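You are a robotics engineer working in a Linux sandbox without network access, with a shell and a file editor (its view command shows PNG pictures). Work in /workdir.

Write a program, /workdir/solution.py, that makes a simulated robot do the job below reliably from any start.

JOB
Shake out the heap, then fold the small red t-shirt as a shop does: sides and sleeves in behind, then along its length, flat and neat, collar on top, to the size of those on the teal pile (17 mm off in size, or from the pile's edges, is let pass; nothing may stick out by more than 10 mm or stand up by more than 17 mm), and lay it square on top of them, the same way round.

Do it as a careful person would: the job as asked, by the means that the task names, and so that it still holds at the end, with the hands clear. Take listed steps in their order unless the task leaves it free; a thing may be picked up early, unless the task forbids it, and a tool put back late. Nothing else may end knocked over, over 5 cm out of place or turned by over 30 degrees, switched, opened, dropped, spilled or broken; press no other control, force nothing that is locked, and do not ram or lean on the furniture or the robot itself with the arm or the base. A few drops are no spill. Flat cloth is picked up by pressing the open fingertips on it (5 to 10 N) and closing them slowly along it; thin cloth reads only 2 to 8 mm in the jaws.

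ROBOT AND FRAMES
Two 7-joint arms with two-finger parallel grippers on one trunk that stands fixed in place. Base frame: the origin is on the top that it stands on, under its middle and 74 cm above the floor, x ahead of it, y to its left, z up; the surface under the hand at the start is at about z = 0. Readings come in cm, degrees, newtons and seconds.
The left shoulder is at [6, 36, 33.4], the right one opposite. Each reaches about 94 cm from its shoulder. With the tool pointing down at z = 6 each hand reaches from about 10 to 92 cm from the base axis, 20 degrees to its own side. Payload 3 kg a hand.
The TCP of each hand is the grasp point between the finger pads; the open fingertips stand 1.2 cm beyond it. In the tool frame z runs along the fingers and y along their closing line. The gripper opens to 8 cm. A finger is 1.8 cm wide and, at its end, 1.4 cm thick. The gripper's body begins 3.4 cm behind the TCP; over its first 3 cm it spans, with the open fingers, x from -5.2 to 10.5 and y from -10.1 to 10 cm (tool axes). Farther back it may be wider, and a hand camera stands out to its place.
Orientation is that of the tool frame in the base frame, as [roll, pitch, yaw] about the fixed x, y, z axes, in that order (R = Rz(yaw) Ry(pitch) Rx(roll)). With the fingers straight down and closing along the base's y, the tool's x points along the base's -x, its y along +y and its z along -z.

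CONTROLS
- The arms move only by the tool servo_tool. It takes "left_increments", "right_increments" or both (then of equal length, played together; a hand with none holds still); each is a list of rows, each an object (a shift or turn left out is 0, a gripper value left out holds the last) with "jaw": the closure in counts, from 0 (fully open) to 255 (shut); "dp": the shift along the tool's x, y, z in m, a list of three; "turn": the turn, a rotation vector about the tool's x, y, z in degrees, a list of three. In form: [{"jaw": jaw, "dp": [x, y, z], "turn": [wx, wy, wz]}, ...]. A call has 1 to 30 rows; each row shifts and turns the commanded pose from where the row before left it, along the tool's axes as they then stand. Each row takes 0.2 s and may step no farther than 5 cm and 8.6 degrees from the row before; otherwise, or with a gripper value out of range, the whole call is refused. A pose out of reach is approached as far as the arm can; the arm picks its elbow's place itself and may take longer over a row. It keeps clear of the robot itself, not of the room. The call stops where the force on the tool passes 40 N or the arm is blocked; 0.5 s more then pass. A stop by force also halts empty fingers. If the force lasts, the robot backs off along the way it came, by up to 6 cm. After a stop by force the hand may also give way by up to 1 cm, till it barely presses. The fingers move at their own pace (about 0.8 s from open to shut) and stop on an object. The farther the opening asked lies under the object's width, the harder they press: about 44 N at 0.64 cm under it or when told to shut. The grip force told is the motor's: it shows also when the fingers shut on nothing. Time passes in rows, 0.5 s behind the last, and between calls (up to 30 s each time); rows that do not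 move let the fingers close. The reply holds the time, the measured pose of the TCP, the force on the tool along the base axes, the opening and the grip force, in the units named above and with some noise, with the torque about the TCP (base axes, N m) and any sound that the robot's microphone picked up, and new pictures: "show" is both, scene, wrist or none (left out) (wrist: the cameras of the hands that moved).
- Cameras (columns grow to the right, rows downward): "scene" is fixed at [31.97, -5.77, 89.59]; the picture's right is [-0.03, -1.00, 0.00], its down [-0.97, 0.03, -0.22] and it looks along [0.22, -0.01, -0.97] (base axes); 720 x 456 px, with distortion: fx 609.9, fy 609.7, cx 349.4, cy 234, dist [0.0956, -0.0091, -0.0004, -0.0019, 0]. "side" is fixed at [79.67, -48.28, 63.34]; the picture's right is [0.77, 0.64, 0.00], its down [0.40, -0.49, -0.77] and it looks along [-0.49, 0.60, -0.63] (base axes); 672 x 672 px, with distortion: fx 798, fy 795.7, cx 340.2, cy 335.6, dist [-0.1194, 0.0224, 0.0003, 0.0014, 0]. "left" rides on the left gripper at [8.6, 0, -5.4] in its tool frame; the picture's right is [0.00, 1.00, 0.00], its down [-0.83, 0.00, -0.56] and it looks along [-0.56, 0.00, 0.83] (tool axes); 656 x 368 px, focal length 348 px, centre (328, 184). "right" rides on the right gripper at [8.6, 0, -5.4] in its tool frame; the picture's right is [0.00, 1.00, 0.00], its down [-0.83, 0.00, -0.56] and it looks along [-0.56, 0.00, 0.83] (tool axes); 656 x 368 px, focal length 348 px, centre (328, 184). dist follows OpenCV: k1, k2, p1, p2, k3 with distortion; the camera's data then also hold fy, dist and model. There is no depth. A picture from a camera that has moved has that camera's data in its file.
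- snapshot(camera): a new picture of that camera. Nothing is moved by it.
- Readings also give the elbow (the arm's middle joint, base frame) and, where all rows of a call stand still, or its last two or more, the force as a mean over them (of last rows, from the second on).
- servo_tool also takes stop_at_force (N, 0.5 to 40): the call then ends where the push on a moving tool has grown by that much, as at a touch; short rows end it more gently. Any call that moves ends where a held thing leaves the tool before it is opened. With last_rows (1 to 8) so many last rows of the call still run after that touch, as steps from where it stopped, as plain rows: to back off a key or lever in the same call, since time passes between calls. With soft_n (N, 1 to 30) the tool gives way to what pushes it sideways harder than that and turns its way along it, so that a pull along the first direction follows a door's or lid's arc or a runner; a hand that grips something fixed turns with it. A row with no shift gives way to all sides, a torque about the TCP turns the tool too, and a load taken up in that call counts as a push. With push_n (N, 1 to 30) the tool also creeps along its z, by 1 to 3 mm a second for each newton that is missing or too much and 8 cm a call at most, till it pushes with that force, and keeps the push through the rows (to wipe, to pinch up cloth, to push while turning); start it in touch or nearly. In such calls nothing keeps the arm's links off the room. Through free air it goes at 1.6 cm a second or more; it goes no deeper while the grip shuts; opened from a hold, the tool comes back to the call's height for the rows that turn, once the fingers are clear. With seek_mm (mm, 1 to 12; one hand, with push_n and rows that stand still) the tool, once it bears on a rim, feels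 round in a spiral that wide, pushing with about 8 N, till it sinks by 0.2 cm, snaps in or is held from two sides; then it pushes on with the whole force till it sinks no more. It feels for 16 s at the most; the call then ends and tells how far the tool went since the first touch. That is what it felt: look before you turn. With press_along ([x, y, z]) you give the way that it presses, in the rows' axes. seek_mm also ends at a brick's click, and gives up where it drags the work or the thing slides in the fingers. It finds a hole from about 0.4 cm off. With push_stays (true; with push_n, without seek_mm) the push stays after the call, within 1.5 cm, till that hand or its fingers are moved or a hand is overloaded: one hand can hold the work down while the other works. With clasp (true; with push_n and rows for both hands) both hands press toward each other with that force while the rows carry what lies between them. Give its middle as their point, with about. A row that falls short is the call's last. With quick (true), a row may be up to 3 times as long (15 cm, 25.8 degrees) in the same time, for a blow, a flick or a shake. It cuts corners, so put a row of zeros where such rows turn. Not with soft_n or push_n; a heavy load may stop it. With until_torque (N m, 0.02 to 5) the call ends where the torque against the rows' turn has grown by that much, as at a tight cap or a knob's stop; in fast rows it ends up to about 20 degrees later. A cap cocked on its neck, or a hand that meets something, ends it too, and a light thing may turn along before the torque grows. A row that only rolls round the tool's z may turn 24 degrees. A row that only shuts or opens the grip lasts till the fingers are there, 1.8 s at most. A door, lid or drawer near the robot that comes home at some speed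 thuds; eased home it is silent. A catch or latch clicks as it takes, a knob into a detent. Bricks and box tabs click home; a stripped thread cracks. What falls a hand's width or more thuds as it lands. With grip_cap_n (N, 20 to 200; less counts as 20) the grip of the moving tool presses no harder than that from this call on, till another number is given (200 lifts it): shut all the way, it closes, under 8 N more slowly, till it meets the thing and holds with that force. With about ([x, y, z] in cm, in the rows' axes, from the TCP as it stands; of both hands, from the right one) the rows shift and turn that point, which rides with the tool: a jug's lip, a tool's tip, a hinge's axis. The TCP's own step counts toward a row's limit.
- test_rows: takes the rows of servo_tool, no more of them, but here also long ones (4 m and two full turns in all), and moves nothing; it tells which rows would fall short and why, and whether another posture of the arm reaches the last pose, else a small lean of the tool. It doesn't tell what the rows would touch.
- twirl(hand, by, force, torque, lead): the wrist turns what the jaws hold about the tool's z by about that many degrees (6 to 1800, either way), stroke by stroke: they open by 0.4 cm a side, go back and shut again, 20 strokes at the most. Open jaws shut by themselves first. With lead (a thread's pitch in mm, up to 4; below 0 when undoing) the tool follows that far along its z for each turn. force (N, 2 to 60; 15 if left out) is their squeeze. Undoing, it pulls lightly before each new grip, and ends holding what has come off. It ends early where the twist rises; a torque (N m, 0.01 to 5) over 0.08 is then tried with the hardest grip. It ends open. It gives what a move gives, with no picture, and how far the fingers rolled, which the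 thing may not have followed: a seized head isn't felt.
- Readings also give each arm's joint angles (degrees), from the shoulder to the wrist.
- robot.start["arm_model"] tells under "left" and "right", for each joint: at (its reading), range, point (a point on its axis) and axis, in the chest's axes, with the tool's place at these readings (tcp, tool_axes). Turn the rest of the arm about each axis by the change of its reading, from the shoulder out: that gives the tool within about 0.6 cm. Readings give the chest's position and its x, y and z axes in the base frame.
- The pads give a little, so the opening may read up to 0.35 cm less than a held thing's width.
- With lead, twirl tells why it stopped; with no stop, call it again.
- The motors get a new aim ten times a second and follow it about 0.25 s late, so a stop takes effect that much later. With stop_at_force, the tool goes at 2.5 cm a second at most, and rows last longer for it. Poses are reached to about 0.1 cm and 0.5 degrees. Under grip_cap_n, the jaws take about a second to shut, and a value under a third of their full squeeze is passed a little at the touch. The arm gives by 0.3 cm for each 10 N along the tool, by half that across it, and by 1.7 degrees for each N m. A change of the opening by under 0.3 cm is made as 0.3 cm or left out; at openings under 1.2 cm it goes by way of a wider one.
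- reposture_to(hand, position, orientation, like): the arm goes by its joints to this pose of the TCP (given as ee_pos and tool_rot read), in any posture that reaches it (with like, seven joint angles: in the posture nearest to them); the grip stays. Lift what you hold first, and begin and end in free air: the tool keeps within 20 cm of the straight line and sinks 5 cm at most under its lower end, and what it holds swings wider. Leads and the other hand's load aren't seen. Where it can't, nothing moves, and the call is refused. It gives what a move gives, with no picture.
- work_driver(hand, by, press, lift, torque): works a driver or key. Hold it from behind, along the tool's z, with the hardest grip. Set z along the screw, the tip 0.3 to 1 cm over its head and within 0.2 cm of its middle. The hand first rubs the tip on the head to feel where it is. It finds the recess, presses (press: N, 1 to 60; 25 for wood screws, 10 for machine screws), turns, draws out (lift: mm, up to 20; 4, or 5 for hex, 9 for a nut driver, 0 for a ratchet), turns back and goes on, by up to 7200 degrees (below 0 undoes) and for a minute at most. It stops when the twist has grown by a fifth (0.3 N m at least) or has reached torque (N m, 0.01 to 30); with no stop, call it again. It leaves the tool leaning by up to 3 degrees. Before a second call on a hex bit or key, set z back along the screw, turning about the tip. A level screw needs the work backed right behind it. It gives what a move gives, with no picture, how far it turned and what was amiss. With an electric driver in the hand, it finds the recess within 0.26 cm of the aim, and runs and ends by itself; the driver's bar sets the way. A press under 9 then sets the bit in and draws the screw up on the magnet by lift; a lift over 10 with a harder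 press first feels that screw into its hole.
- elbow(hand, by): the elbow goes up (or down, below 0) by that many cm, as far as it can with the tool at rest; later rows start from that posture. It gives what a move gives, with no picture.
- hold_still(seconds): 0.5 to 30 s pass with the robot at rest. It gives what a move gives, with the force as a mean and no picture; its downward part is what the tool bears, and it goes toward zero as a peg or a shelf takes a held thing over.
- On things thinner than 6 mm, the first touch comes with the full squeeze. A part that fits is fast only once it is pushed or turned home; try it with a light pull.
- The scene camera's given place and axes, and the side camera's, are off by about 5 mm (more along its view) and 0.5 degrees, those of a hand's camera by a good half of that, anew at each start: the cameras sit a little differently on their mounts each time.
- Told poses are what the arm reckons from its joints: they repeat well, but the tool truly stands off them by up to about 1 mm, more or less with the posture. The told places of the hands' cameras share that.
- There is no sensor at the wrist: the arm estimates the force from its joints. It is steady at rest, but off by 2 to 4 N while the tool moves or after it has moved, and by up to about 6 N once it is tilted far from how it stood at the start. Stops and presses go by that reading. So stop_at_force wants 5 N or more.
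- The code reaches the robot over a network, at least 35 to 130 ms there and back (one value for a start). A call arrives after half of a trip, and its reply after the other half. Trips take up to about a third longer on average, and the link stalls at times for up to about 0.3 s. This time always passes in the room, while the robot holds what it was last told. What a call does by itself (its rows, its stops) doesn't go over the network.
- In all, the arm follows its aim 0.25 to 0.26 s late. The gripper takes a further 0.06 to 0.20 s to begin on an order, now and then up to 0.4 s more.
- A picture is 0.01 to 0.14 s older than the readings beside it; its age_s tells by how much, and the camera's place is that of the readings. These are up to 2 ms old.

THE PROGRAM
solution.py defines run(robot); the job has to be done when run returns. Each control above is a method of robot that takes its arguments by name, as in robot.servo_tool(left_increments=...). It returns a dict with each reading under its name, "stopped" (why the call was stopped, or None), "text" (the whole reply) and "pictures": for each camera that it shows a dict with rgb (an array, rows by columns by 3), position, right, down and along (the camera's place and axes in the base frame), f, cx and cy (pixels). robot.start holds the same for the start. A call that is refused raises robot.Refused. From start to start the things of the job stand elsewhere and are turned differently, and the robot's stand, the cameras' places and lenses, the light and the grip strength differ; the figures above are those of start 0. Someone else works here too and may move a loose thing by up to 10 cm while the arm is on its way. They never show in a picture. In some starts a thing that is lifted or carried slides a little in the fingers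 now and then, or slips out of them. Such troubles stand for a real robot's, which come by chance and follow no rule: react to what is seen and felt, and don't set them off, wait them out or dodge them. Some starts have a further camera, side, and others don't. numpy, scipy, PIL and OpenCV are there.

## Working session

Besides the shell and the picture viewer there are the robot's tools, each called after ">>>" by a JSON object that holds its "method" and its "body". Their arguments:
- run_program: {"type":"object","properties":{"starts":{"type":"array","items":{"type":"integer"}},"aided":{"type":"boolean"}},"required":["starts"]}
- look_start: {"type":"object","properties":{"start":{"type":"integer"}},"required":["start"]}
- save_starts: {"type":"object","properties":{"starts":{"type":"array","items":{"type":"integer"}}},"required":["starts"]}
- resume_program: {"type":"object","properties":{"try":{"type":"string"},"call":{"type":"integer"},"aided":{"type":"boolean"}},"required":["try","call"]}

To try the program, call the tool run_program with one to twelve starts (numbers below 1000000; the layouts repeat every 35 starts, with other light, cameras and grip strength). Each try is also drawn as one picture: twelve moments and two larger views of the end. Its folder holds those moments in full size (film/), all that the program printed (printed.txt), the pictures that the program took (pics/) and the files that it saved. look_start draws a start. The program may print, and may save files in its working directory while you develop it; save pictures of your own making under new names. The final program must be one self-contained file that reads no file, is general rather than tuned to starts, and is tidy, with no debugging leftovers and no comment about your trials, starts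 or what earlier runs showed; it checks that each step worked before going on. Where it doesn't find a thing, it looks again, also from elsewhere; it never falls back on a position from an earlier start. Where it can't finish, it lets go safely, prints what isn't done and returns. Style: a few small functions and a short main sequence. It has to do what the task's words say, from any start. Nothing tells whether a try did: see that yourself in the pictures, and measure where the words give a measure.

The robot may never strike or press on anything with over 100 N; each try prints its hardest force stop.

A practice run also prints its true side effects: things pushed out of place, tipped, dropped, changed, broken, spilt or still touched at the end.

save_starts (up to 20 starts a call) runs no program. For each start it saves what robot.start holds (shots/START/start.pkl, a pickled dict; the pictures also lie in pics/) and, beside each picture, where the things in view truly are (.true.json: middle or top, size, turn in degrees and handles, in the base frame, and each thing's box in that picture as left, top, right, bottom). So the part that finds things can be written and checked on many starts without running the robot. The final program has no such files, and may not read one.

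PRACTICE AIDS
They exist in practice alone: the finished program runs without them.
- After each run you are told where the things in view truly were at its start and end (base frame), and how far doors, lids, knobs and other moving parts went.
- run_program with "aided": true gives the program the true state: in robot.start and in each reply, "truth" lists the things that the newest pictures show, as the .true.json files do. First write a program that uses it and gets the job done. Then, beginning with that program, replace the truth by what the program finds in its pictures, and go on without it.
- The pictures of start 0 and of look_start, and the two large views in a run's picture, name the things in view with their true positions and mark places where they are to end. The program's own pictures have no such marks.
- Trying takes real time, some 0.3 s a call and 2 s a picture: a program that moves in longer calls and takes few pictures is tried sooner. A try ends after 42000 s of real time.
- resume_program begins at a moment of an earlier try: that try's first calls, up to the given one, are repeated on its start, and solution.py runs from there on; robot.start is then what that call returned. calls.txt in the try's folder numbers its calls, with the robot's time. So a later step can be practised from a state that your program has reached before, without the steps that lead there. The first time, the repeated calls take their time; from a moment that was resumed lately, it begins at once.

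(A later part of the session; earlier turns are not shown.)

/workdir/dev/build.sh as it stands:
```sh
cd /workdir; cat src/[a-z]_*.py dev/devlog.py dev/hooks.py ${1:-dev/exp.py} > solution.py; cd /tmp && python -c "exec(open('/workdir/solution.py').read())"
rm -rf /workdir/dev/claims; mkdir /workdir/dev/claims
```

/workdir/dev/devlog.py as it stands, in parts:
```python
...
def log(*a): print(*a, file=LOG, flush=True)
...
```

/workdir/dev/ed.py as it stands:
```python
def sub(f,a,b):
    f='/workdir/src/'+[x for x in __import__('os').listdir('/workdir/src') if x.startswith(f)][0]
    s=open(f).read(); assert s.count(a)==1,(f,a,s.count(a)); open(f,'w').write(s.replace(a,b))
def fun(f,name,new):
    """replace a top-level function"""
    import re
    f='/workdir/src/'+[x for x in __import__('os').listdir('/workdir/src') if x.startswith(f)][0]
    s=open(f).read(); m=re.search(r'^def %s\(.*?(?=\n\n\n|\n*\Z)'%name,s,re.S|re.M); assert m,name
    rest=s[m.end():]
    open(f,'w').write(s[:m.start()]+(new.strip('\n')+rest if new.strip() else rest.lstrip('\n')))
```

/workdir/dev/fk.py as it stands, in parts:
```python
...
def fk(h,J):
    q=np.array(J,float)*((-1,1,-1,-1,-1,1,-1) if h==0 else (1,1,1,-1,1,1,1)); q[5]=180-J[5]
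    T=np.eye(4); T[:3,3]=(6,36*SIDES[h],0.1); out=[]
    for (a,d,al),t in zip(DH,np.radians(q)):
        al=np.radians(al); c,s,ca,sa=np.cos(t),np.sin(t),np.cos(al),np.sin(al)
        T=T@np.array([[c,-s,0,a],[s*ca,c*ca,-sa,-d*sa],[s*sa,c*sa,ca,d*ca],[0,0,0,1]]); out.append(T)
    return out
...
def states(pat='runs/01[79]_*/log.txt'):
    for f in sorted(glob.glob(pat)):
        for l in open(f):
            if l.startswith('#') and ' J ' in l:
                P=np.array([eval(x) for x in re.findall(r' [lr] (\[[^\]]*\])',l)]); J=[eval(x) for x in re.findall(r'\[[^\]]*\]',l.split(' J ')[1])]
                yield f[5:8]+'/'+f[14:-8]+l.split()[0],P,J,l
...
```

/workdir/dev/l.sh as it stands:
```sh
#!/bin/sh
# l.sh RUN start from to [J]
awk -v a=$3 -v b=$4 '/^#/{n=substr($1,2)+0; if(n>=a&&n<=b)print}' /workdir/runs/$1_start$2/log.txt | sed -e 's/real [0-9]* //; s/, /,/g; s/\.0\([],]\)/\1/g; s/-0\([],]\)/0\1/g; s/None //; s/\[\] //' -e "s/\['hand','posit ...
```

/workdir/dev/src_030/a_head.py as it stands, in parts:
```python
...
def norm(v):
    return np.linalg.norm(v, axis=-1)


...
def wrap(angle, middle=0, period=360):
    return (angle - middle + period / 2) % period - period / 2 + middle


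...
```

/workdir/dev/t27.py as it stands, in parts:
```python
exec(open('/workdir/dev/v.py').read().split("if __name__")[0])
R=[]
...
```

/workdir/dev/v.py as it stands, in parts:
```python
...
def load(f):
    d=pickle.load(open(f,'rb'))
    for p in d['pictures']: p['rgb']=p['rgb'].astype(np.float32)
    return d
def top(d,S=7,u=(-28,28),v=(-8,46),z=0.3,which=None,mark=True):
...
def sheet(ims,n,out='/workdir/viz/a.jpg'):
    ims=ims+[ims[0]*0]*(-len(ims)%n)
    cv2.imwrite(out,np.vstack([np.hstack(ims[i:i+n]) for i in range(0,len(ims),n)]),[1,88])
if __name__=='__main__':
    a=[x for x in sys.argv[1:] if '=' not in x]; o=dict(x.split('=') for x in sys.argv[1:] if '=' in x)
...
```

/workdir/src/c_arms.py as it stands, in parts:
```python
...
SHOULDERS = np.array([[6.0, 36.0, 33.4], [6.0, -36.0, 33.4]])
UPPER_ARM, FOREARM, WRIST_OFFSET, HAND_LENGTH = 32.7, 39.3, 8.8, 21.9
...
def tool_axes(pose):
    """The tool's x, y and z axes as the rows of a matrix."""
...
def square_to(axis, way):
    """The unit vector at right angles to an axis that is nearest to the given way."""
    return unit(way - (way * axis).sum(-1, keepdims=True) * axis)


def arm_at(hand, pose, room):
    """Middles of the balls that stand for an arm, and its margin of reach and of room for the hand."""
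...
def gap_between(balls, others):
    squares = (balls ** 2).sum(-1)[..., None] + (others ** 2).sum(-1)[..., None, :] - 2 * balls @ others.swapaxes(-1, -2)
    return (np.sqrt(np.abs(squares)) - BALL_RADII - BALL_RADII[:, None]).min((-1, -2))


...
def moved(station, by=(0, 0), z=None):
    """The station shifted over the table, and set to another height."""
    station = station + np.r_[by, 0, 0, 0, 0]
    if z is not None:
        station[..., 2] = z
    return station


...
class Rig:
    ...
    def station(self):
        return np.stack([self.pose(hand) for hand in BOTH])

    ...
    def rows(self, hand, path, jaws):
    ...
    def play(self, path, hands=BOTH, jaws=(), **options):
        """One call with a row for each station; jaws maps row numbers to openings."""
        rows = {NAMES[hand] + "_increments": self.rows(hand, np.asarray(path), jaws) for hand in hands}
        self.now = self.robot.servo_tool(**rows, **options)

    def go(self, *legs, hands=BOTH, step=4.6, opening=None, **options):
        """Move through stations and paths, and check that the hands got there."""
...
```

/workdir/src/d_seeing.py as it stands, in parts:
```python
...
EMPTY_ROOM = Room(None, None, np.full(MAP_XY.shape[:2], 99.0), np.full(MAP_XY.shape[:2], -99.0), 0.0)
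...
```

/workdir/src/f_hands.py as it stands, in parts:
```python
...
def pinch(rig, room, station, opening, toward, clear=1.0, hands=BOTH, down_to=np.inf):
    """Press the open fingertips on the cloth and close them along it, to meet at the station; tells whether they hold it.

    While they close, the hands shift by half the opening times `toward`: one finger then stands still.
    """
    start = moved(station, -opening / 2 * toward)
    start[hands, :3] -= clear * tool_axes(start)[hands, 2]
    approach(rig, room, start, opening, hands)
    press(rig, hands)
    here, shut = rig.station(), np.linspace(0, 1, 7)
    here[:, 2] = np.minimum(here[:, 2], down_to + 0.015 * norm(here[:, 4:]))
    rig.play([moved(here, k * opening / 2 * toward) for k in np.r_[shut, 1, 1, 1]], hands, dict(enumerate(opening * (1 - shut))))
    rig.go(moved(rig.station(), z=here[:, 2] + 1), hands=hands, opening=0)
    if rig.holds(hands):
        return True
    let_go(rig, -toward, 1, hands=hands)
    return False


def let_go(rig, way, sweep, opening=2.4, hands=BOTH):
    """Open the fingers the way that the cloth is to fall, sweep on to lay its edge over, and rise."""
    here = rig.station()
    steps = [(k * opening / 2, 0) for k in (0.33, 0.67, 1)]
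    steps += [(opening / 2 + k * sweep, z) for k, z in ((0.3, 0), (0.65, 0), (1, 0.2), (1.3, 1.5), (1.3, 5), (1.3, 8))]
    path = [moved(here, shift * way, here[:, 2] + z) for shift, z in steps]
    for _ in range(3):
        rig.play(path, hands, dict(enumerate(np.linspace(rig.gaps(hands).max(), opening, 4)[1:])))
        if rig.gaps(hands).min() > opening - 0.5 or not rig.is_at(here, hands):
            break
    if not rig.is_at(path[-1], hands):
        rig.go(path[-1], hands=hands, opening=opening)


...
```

View /workdir/viz/a.jpg

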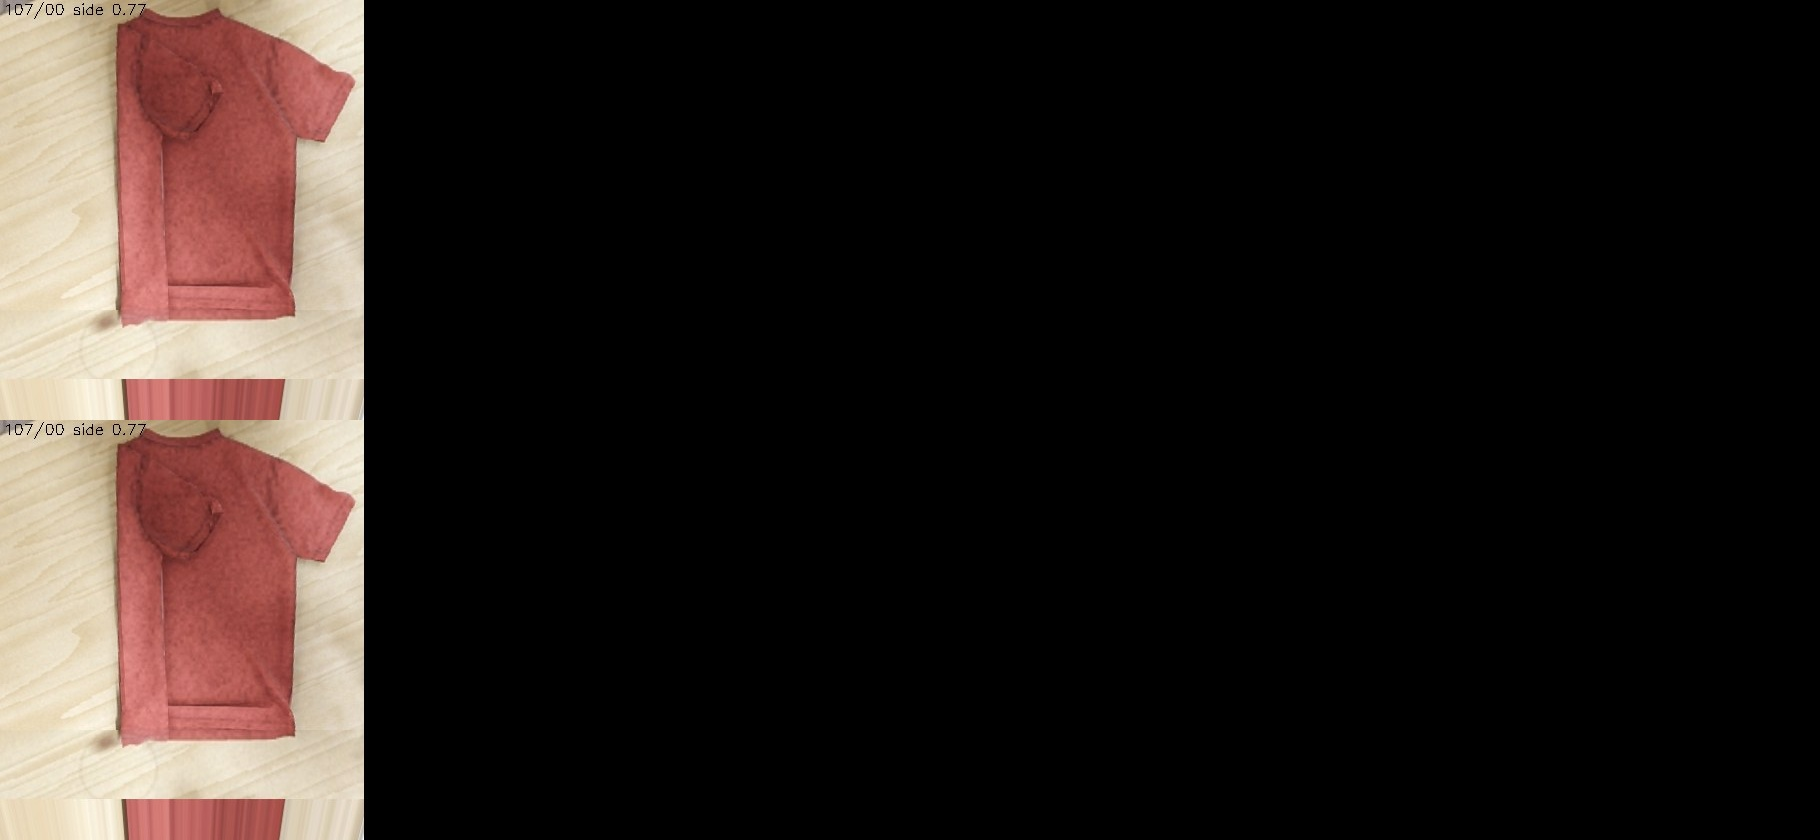

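```bash
cd /workdir; sh dev/l.sh 032 107 17 22 J| cut -c1-270; grep -h "passed its limit\|stopped in row.*passed" runs/02[5-9]*/log.txt | grep '^#' | sed -e 's/real [0-9]* //; s/, /,/g' | cut -c1-210 | tail -14
```

```text
#17 clk 216.5 l [14.3,-11.5,16,-29.6,-8.7,4.9] F[-0.6,1,-1.1] g2.43 r [37.4,-34.1,16,150,-17.6,9.9] F[0.5,0.7,-1.9] g2.41 repos J [73,7,5,135,10,45,41] [-12,-13,11,158,15,54,-162] E [9,24,64] [7,-35,66]
#18 clk 217.8 l [10.8,-15.1,1,-30.2,-8.6,5] F[-1.2,0.3,1.1] g3.43 r [34,-37.6,0.9,150.2,-17.3,10.3] F[0.3,0.8,-0.2] g3.41 4 servo J [79,31,4,128,12,28,42] [-14,14,8,162,16,24,-172] E [10,13,56] [22,-39,62]
#19 clk 220.3 l [10.7,-15.1,0.4,-30.1,-8.2,5] F[-0.9,0.7,1.7] g3.43 r [33.9,-37.5,0.5,150.2,-16.7,10.3] F[0.2,-0.3,1.5] g3.41 stopped in row 7 (right hand): the force on the tool passed  ['push_n'] 7 servo J [80,32,4,128,12,27,42] [-14,15,9,162,17,22,-172] E [10,13,56] 
#20 clk 221.7 l [10.7,-15.2,0.4,-30,-8.1,5.1] F[-1.3,2,8] g3.45 r [33.9,-37.5,0.5,150.3,-16.5,10.3] F[0.3,-0.3,7] g3.41 ['push_n'] 4 servo J [80,32,4,127,12,28,42] [-15,15,9,162,17,22,-173] E [10,13,56] [22,-39,62]
#21 clk 224.2 l [11.5,-13.8,0.4,-30,-8,4.7] F[-2,0,4.8] g0.25 r [34.7,-36,0.6,150.2,-16.6,10.3] F[-1,-0.2,0.8] g0.21 10 servo J [78,30,4,130,12,26,41] [-13,15,10,161,18,22,-170] E [10,13,56] [22,-38,62]
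#22 clk 224.8 l [11.5,-13.8,0.4,-30,-8,4.9] F[-1.4,0.8,1.3] g0.25 r [34.8,-36.1,0.5,150.1,-16.6,10.2] F[-1.1,0,9.6] g0.21 stopped in row 1 (right hand): the force on the tool passed  1 servo J [78,30,4,130,12,26,41] [-13,15,10,161,18,22,-170] E [10,13,56] [22,-38,62]
#90 clk 191.8 l [21.6,8.6,0.3,-110.4,0.2,0.0] F[0.2,-1.6,5.4] g0.3 r [12.7,-15.1,0.6,69.3,-9.1,-23.9] F[-0.8,2.0,17.2] g0.16 stopped in row 9 (right hand): the force on the tool passed  [] 9 servo J [66,18,6,16
#105 clk 247.1 l [17.6,-9.7,0.4,-41.1,-3.6,3.4] F[-1.2,1.8,-1.5] g0.25 r [34.2,-36.1,0.4,138.8,-10.2,9.0] F[-1.8,-2.2,14.1] g0.27 stopped in row 7 (right hand): the force on the tool passed  [] 9 servo J [83,28
#110 clk 236.4 l [61.2,-15.0,0.4,-129.4,-0.3,-0.3] F[-0.8,1.2,1.9] g0.38 r [35.0,-32.7,0.5,50.8,-6.3,-7.6] F[-1.0,0.5,0.9] g0.34 stopped in row 9 (right hand): the force on the tool passed  [] 9 servo J [41,62,
#105 clk 240.7 l [16.6,-11.9,0.4,-39.7,-3.4,2.7] F[0.0,-0.4,0.8] g0.65 r [34.4,-37.6,0.4,140.0,-10.3,9.0] F[-0.8,-0.4,9.9] g0.36 stopped in row 5 (right hand): the force on the tool passed  [] 9 servo J [86,29,
#299 clk 646.5 l [23.8,9.4,0.7,-119.5,-0.0,-0.1] F[-1.8,2.0,-0.3] g3.2 r [10.3,-14.6,0.6,60.4,-12.2,-22.7] F[0.1,0.0,-0.5] g3.19 stopped in row 5 (right hand): the force on the tool passed  ['push_n'] 7 servo J
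#332 clk 718.7 l [14.9,-10.3,0.6,-60.0,-4.5,8.5] F[-2.6,2.9,4.3] g1.05 r [34.2,-36.9,0.4,120.0,-6.4,12.1] F[-1.6,2.7,11.3] g0.7 stopped in row 5 (right hand): the force on the tool passed  [] 10 servo J [75,28,
#102 clk 228.3 l [61.0,7.6,4.5,-203.7,-0.6,-0.2] F[-1.4,0.9,0.0] g3.4 r [32.7,14.3,4.3,-23.5,-0.3,-0.1] F[0.0,2.3,1.0] g3.4 stopped in row 4 (left hand): the force on the tool passed i [] 4 servo J [23,36,4,111
#198 clk 406.7 l [28.2,3.8,0.3,-121.9,-0.1,0.2] F[-1.4,-1.5,7.1] g0.38 r [16.6,-14.5,0.6,57.9,-10.8,-17.3] F[-0.7,-1.5,2.8] g0.27 stopped in row 8 (right hand): the force on the tool passed  [] 10 servo J [54,2
#258 clk 525.7 l [27.2,6.1,0.3,-119.7,0.2,-0.3] F[0.3,-0.4,3.0] g0.3 r [15.7,-14.5,0.6,60.4,-12.4,-22.8] F[-0.4,-1.0,1.8] g0.23 stopped in row 10 (right hand): the force on the tool passed [] 10 servo J [35,21,
#170 clk 377.5 l [49.8,-20.8,0.6,-189.9,-9.3,1.6] F[-1.7,0.1,0.7] g0.29 r [18.3,-11.2,0.6,-10.0,-25.2,4.8] F[0.7,-0.8,7.4] g0.25 stopped in row 7 (right hand): the force on the tool passed  [] 10 servo J [50,59
#186 clk 394.0 l [21.1,-16.6,0.3,-28.6,0.4,0.0] F[0.3,0.6,1.8] g0.18 r [44.3,-29.2,0.3,151.0,-0.1,0.3] F[1.1,0.5,1.1] g0.3 stopped in row 10 (right hand): the force on the tool passed [] 10 servo J [84,34,-9,12
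#234 clk 509.4 l [17.6,-3.6,0.5,-67.7,-5.1,12.6] F[0.4,-0.4,1.1] g0.24 r [35.5,-27.5,0.4,112.4,-3.4,9.5] F[0.6,1.6,10.4] g0.21 stopped in row 8 (right hand): the force on the tool passed  [] 10 servo J [64,24,8
#406 clk 877.7 l [22.9,11.8,0.2,-101.4,1.4,4.7] F[-1.9,1.6,4.1] g3.15 r [18.4,-9.9,0.9,78.1,-1.3,-9.7] F[2.3,1.2,2.5] g2.67 stopped in row 2 (left hand): the force on the tool passed i [] 10 servo J [72,17,-12,
#464 clk 986.8 l [21.3,-10.1,26.7,-43.6,-15.7,10.3] F[1.4,1.9,-0.5] g3.99 r [47.9,-22.7,15.9,164.1,-0.1,0.1] F[-0.1,2.1,-1.1] g4.02 stopped (right hand): the force on the tool passed its limit ['hand','position
```

```bash
cd /workdir; python - <<'E'
exec(open('/workdir/dev/ed.py').read())
sub('f','''    rig.go(moved(rig.station(), z=here[:, 2] + 1), hands=hands, opening=0)
''','''    for _ in range(3):
        rig.play([moved(rig.station(), z=here[:, 2] + 1)], hands, {0: 0})
        if not rig.now["stopped"]:
            break
''')
E
sh dev/build.sh dev/e32.py; cat > dev/p.sh <<'E'
#!/bin/sh
# p.sh RUN starts : packets on the table and on the pile
cd /workdir; python - "$@" <<'F'
exec(open('/workdir/dev/v.py').read().split("if __name__")[0])
ims=[]
for s in sys.argv[2:]:
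    for f in sorted(glob.glob(f'/workdir/runs/{sys.argv[1]}_start{s}/look*.pkl')):
        d=load(f)
        if d['tag'] in('length','pile'):
            v=(15,45) if d['tag']=='length' else (-15,15)
            im=top(d,9,(-14,14),v,1.2 if d['tag']=='length' else 5.6,mark=False); cv2.putText(im,f"{s}/{f[-6:-4]} top {d['truth'] and d['truth']['top_z']}",(3,14),0,0.5,(0,0,0),1); ims.append(im)
sheet(ims,min(6,len(ims)))
F
E
```

```text
(no output)
```

>>> {"method": "resume_program", "body": {"try": "029_start107", "call": 77, "aided": true}}

```text
start 107: the program ran to its end; ended at 267 s after 38 calls; force stops 0; side effects: child tee is still touched; picture: runs/033_start107/film.png
truly, at the start (base frame, cm): small red t-shirt middle [53.0, -3.0, 3.1], its own corners (two of the hem, then the upper outer ends) [[56.1, -1.6, 0.8], [53.5, -1.1, 0.1], [46.7, 5.3, 0.1], [56.3, -12.8, 0.2]], the middle of its top edge [48.7, -5.0, 0.2], 22% lying open; folded teal t-shirt middle [54.5, 29.7, 3.6], turned 87.0 degrees; folded teal t-shirt middle [53.3, 29.3, 1.5], turned 84.0 degrees; t-shirt tray middle [53.9, 29.3, 0.5], turned 86.0 degrees
truly, at the end (base frame, cm): small red t-shirt middle [42.7, -15.8, 2.3], its own corners (two of the hem, then the upper outer ends) [[47.2, -20.0, 8.2], [49.9, -16.6, 9.2], [42.5, -21.7, 1.7], [48.6, -12.7, 2.4]], the middle of its top edge [54.1, -22.2, 0.2], 28% lying open; folded teal t-shirt middle [53.3, 29.3, 1.5], turned 84.0 degrees; folded teal t-shirt middle [54.5, 29.7, 3.6], turned 87.0 degrees; t-shirt tray middle [53.9, 29.3, 0.5], turned 86.0 degrees
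TROUBLE 38 a move was cut short: out of reach
```

```bash
cd /workdir; grep NOTE runs/033_start107/log.txt | cut -c1-140; sh dev/p.sh 033 107
```

```text
NOTE side 15 [8.6 8.6 8.6 8.6 8.55] top 2.3
NOTE side 30 [-8.6 -8.85 -8.75 -8.65 -8.7] top 2.7
Traceback (most recent call last):
  File "<stdin>", line 9, in <module>
  File "<string>", line 24, in sheet
IndexError: list index out of range
```

View /workdir/viz/a.jpg

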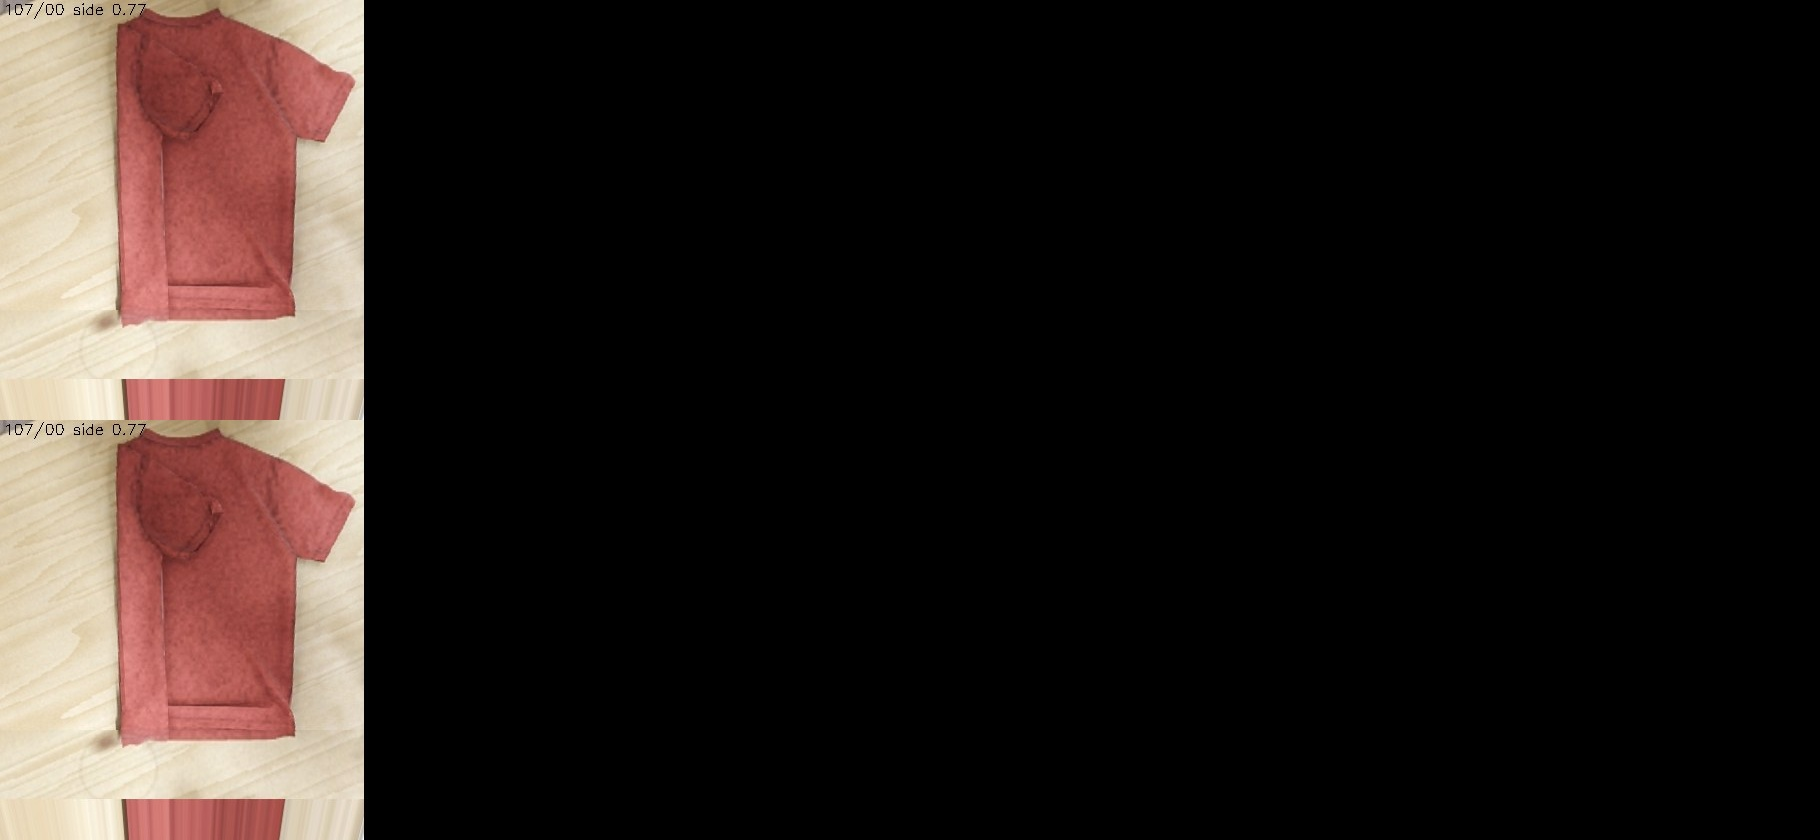

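```bash
cd /workdir; sh dev/l.sh 033 107 31 38 J| cut -c1-270; tail -n 30 runs/033_start107/log.txt | grep -v '^#' | cut -c1-420 | head -5; grep -o "real [0-9]*" runs/033_start107/log.txt | awk '{s+=$2; printf "%s ",$2} END{print s}'
```

```text
#31 clk 246.9 l [26.1,12.2,16,-119.8,-22.3,1.1] F[-1.7,2.2,1.4] g2.42 r [47.4,-43.4,32,44.9,0.1,-0.1] F[-0.7,1.8,-0.7] g2.43 repos J [20,-15,24,158,24,56,-95] [-10,-22,0,142,0,60,-55] E [4,33,66] [2,-35,66]
#32 clk 249.1 l [26.1,12.1,16,-119.9,-22.3,1.1] F[-1.9,2.4,1.3] g2.42 r [14.8,-6.7,16,60.3,-6.9,-12.3] F[0.2,0.8,-2.1] g2.43 repos J [20,-15,24,158,24,56,-95] [39,-21,36,162,19,51,-3] E [4,33,66] [-1,-35,65]
#33 clk 253.2 l [20.5,5.2,1,-119.6,-4.8,-8.5] F[0,1.4,1.3] g3.61 r [13.4,-6.8,1,60.3,-7,-12.3] F[0.1,0.5,-0.8] g3.63 4 servo J [164,-41,-127,155,-96,22,5] [39,17,28,161,-19,19,26] E [31,36,54] [16,-23,62]
#34 clk 255.2 l [20.5,5.1,0.5,-119.7,-4.8,-8.6] F[-0.1,0.3,4] g3.63 r [13.3,-6.9,0.6,60.2,-6.6,-12.2] F[-0.8,0.5,6.9] g3.63 ['push_n'] 7 servo J [164,-42,-128,154,-97,22,6] [41,18,27,161,-21,18,28] E [32,36,53] [16,-22,61]
#35 clk 256.5 l [20.5,5.1,0.5,-119.7,-4.7,-8.7] F[-0.9,0.8,5.9] g3.61 r [13.3,-6.9,0.6,60.2,-6.7,-12.2] F[-0.7,0.8,6] g3.63 ['push_n'] 4 servo J [164,-43,-127,154,-98,23,6] [41,18,27,161,-21,18,28] E [32,37,53] [16,-22,61]
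#36 clk 259.1 l [21.9,4.2,0.5,-119.9,-4.8,-8.5] F[-2.1,2.8,6.9] g0.26 r [14.8,-7.6,0.6,60.4,-7,-12.3] F[-2.7,0.8,8.2] g0.25 10 servo J [155,-53,-121,153,-98,34,1] [38,17,26,161,-21,18,25] E [34,41,49] [17,-23,61]
#37 clk 260.3 l [22,4.2,1.3,-119.8,-4.7,-8.5] F[-0.3,0.1,-1.5] g0.26 r [14.8,-7.8,1.3,60.3,-7,-12.3] F[-0.3,0.8,-1.6] g0.18 1 servo J [153,-53,-119,153,-96,35,0] [36,16,28,162,-19,20,23] E [34,42,49] [16,-24,62]
#38 clk 266.8 l [50.4,-11.7,10.8,-119.4,-4.2,-7] F[-0.6,1.8,0.7] g0.26 r [44,-24.7,10.8,60.2,-0.3,0.5] F[-0.9,0.9,-1] g0.18 30 servo J [164,-91,-92,100,-86,82,-36] [8,0,9,157,1,23,-45] E [39,37,33] [14,-34,65]
TROUBLE a move was cut short: out of reach clock: 266.8
left_ee_pos: [50.46, -11.53, 12.02]
left_tool_rot: [-179.8, 8.2, 60.6]
left_force: [-0.6, 1.8, 0.7]
left_ft_torque: [-0.3, 0.06, -0.02]
5 2 6 17 13 26 8 49 22 3 3 4 9 6 10 5 22 19 33 11 64 30 4 5 4 7 6 3 12 25 18 32 14 69 566
```

```bash
cd /workdir; cat > dev/t28.py <<'E'
exec(open('/workdir/dev/fk.py').read())
prev=None;rows=[]
for n,P,J,l in states('runs/0[23][0-9]_*/log.txt'):
    if prev is not None and prev[0].split('#')[0]==n.split('#')[0] and 'servo' in l:
        for h in BOTH:
            def info(P,J):
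                ax=tool_axes(P[h]); top=P[h,:3]-HAND_LENGTH*ax[2]; w=top+WRIST_OFFSET*square_to(ax[2],SHOULDERS[h]+(0,0,15)-top)
                b=arm_at(h,P[h],EMPTY_ROOM)[0]
                return norm(w-SHOULDERS[h]),norm((w-SHOULDERS[h])[:2]),norm(b[3:5].mean(0)-fk(h,J[h])[3][:3,3]),abs(wrap(J[h][2]))
            a,b=info(*prev[1:3]),info(P,J)
            g=gap_between(*[arm_at(k,P[k],EMPTY_ROOM)[0] for k in BOTH])
            if norm((P-prev[1])[h,:3])>4 and a[3]<70: rows.append((h,*b,g,P[h,2],a[2]))
            if b[3]>88 and a[3]<70: print(n,h,'from',prev[1][h].round(),prev[2][h][:4],'to',P[h].round(),J[h][:5],'span %.0f>%.0f dev %.0f gap %.1f'%(a[0],b[0],b[2],g))
    prev=(n,P,J)
R=np.array(rows)
for h in BOTH:
  for lo in (23,25,26,27,28,29,30,32,35,40):
    m=(R[:,0]==h)&(R[:,1]>=lo)&(R[:,1]<lo+1+(lo in(23,30,32,35,40)))&(R[:,6]<4)
    if m.any(): print(h,lo,m.sum(),np.percentile(R[m,3],(50,90)).round(),(R[m,4]>88).sum(),end=' | ')
  print()
E
python dev/t28.py | sed 's/\. / /g; s/  */ /g'
```

```text
021/1#34 0 from [ 31 6 7 -110 -3 -8.] [-33, 28, 66, 155] to [ 35 7 18 -110 -3 -8.] [-67, 37, 103, 153, -44] span 29>31 dev 20 gap 8.7
021/168#6 1 from [ 36 -31 17 110 -12 9.] [-11, -22, 17, 163] to [ 35 -28 1 110 -3 8.] [-85, -35, 118, 160, 93] span 27>24 dev 21 gap 1.8
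021/203#23 0 from [ 43 3 14 -45 -0 -0.] [-19, 18, 59, 137] to [ 39 4 18 -45 -2 -10.] [-63, 12, 103, 147, -6] span 41>36 dev 6 gap 2.3
021/36#6 1 from [ 19 -10 17 60 -6 -10.] [30, -30, 38, 166] to [21 -7 1 60 4 7.] [-28, -46, 118, 159, 108] span 25>24 dev 28 gap 6.9
021/63#6 1 from [ 34 -31 17 135 -15 3.] [-9, -23, 18, 164] to [ 32 -28 5 135 -7 5.] [-64, -29, 97, 168, 75] span 27>21 dev 19 gap -0.1
021/63#18 1 from [ 32 -28 1 135 -6 6.] [42, 13, -12, 166] to [ 35 -24 9 135 -6 6.] [128, 29, -96, 164, 63] span 22>24 dev 17 gap -0.4
021/71#32 0 from [ 34 7 7 -130 -5 -6.] [-39, 38, 69, 150] to [ 38 7 18 -130 -5 -6.] [-60, 41, 96, 147, -46] span 32>35 dev 23 gap 3.9
028/78#136 0 from [ 40 34 30 -92 -20 -25.] [-17, -21, 7, 142] to [ 62 34 7 -91 -0 -10.] [128, -40, -129, 123, -36] span 38>47 dev 16 gap 1.7
028/84#63 0 from [ 16 -2 40 -24 -10 4.] [103, -30, -27, 132] to [ 52 -6 47 -120 0 0.] [164, -36, -95, 79, -37] span 44>64 dev 13 gap 10.5
029/107#135 0 from [ 51 -14 27 -118 -19 -6.] [44, 31, -2, 81] to [ 42 36 29 -92 -1 -32.] [-125, 66, 113, 152, -28] span 64>33 dev 34 gap 6.0
029/112#137 0 from [ 50 -15 27 -122 -10 -17.] [41, 23, 4, 97] to [ 41 37 29 -90 -19 -26.] [-117, 53, 112, 141, -19] span 59>39 dev 27 gap 3.6
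029/114#41 0 from [ 31 20 1 -100 2 14.] [83, 18, -39, 167] to [ 29 20 9 -100 2 14.] [163, 22, -109, 172, 23] span 25>22 dev 12 gap 13.4
029/114#329 0 from [ 49 -11 28 -117 -5 -9.] [0, 24, 51, 104] to [ 41 37 30 -95 -3 -32.] [-125, 67, 115, 151, -26] span 56>34 dev 34 gap 5.4
029/117#297 1 from [ 20 -12 1 80 -2 -14.] [3, 20, 45, 162] to [ 15 -12 9 80 -2 -14.] [-51, 23, 109, 169, -41] span 25>23 dev 13 gap 4.7
029/120#129 0 from [ 26 11 16 -121 -10 0.] [15, -22, 38, 163] to [ 20 4 1 -120 -5 -9.] [164, -44, -125, 153, -94] span 27>27 dev 26 gap 2.3
029/134#285 0 from [34 -3 2 24 13 6.] [92, 31, -31, 139] to [31 6 15 23 31 14.] [164, 36, -92, 160, 6] span 40>30 dev 20 gap 3.5
033/107#33 0 from [ 26 12 16 -120 -22 1.] [20, -15, 24, 158] to [ 20 5 1 -120 -5 -8.] [164, -41, -127, 155, -96] span 30>26 dev 24 gap 2.0
0 23 9 [3 6.] 0 | 0 25 21 [4 6.] 1 | 0 26 11 [3 4.] 0 | 0 27 23 [3 5.] 1 | 0 28 10 [2 5.] 0 | 0 29 6 [4 5.] 0 | 0 30 29 [2 5.] 0 | 0 32 21 [2 8.] 0 | 0 35 11 [2 5.] 0 | 0 40 10 [ 1 10.] 0 | 
1 23 27 [3 6.] 2 | 1 25 54 [3 7.] 0 | 1 26 52 [5 7.] 0 | 1 27 11 [2 4.] 0 | 1 28 19 [4 5.] 0 | 1 29 9 [5 6.] 0 | 1 30 7 [1 4.] 0 | 1 32 15 [2 9.] 0 | 1 35 28 [ 2 10.] 0 | 1 40 11 [1 6.] 0 | 
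```

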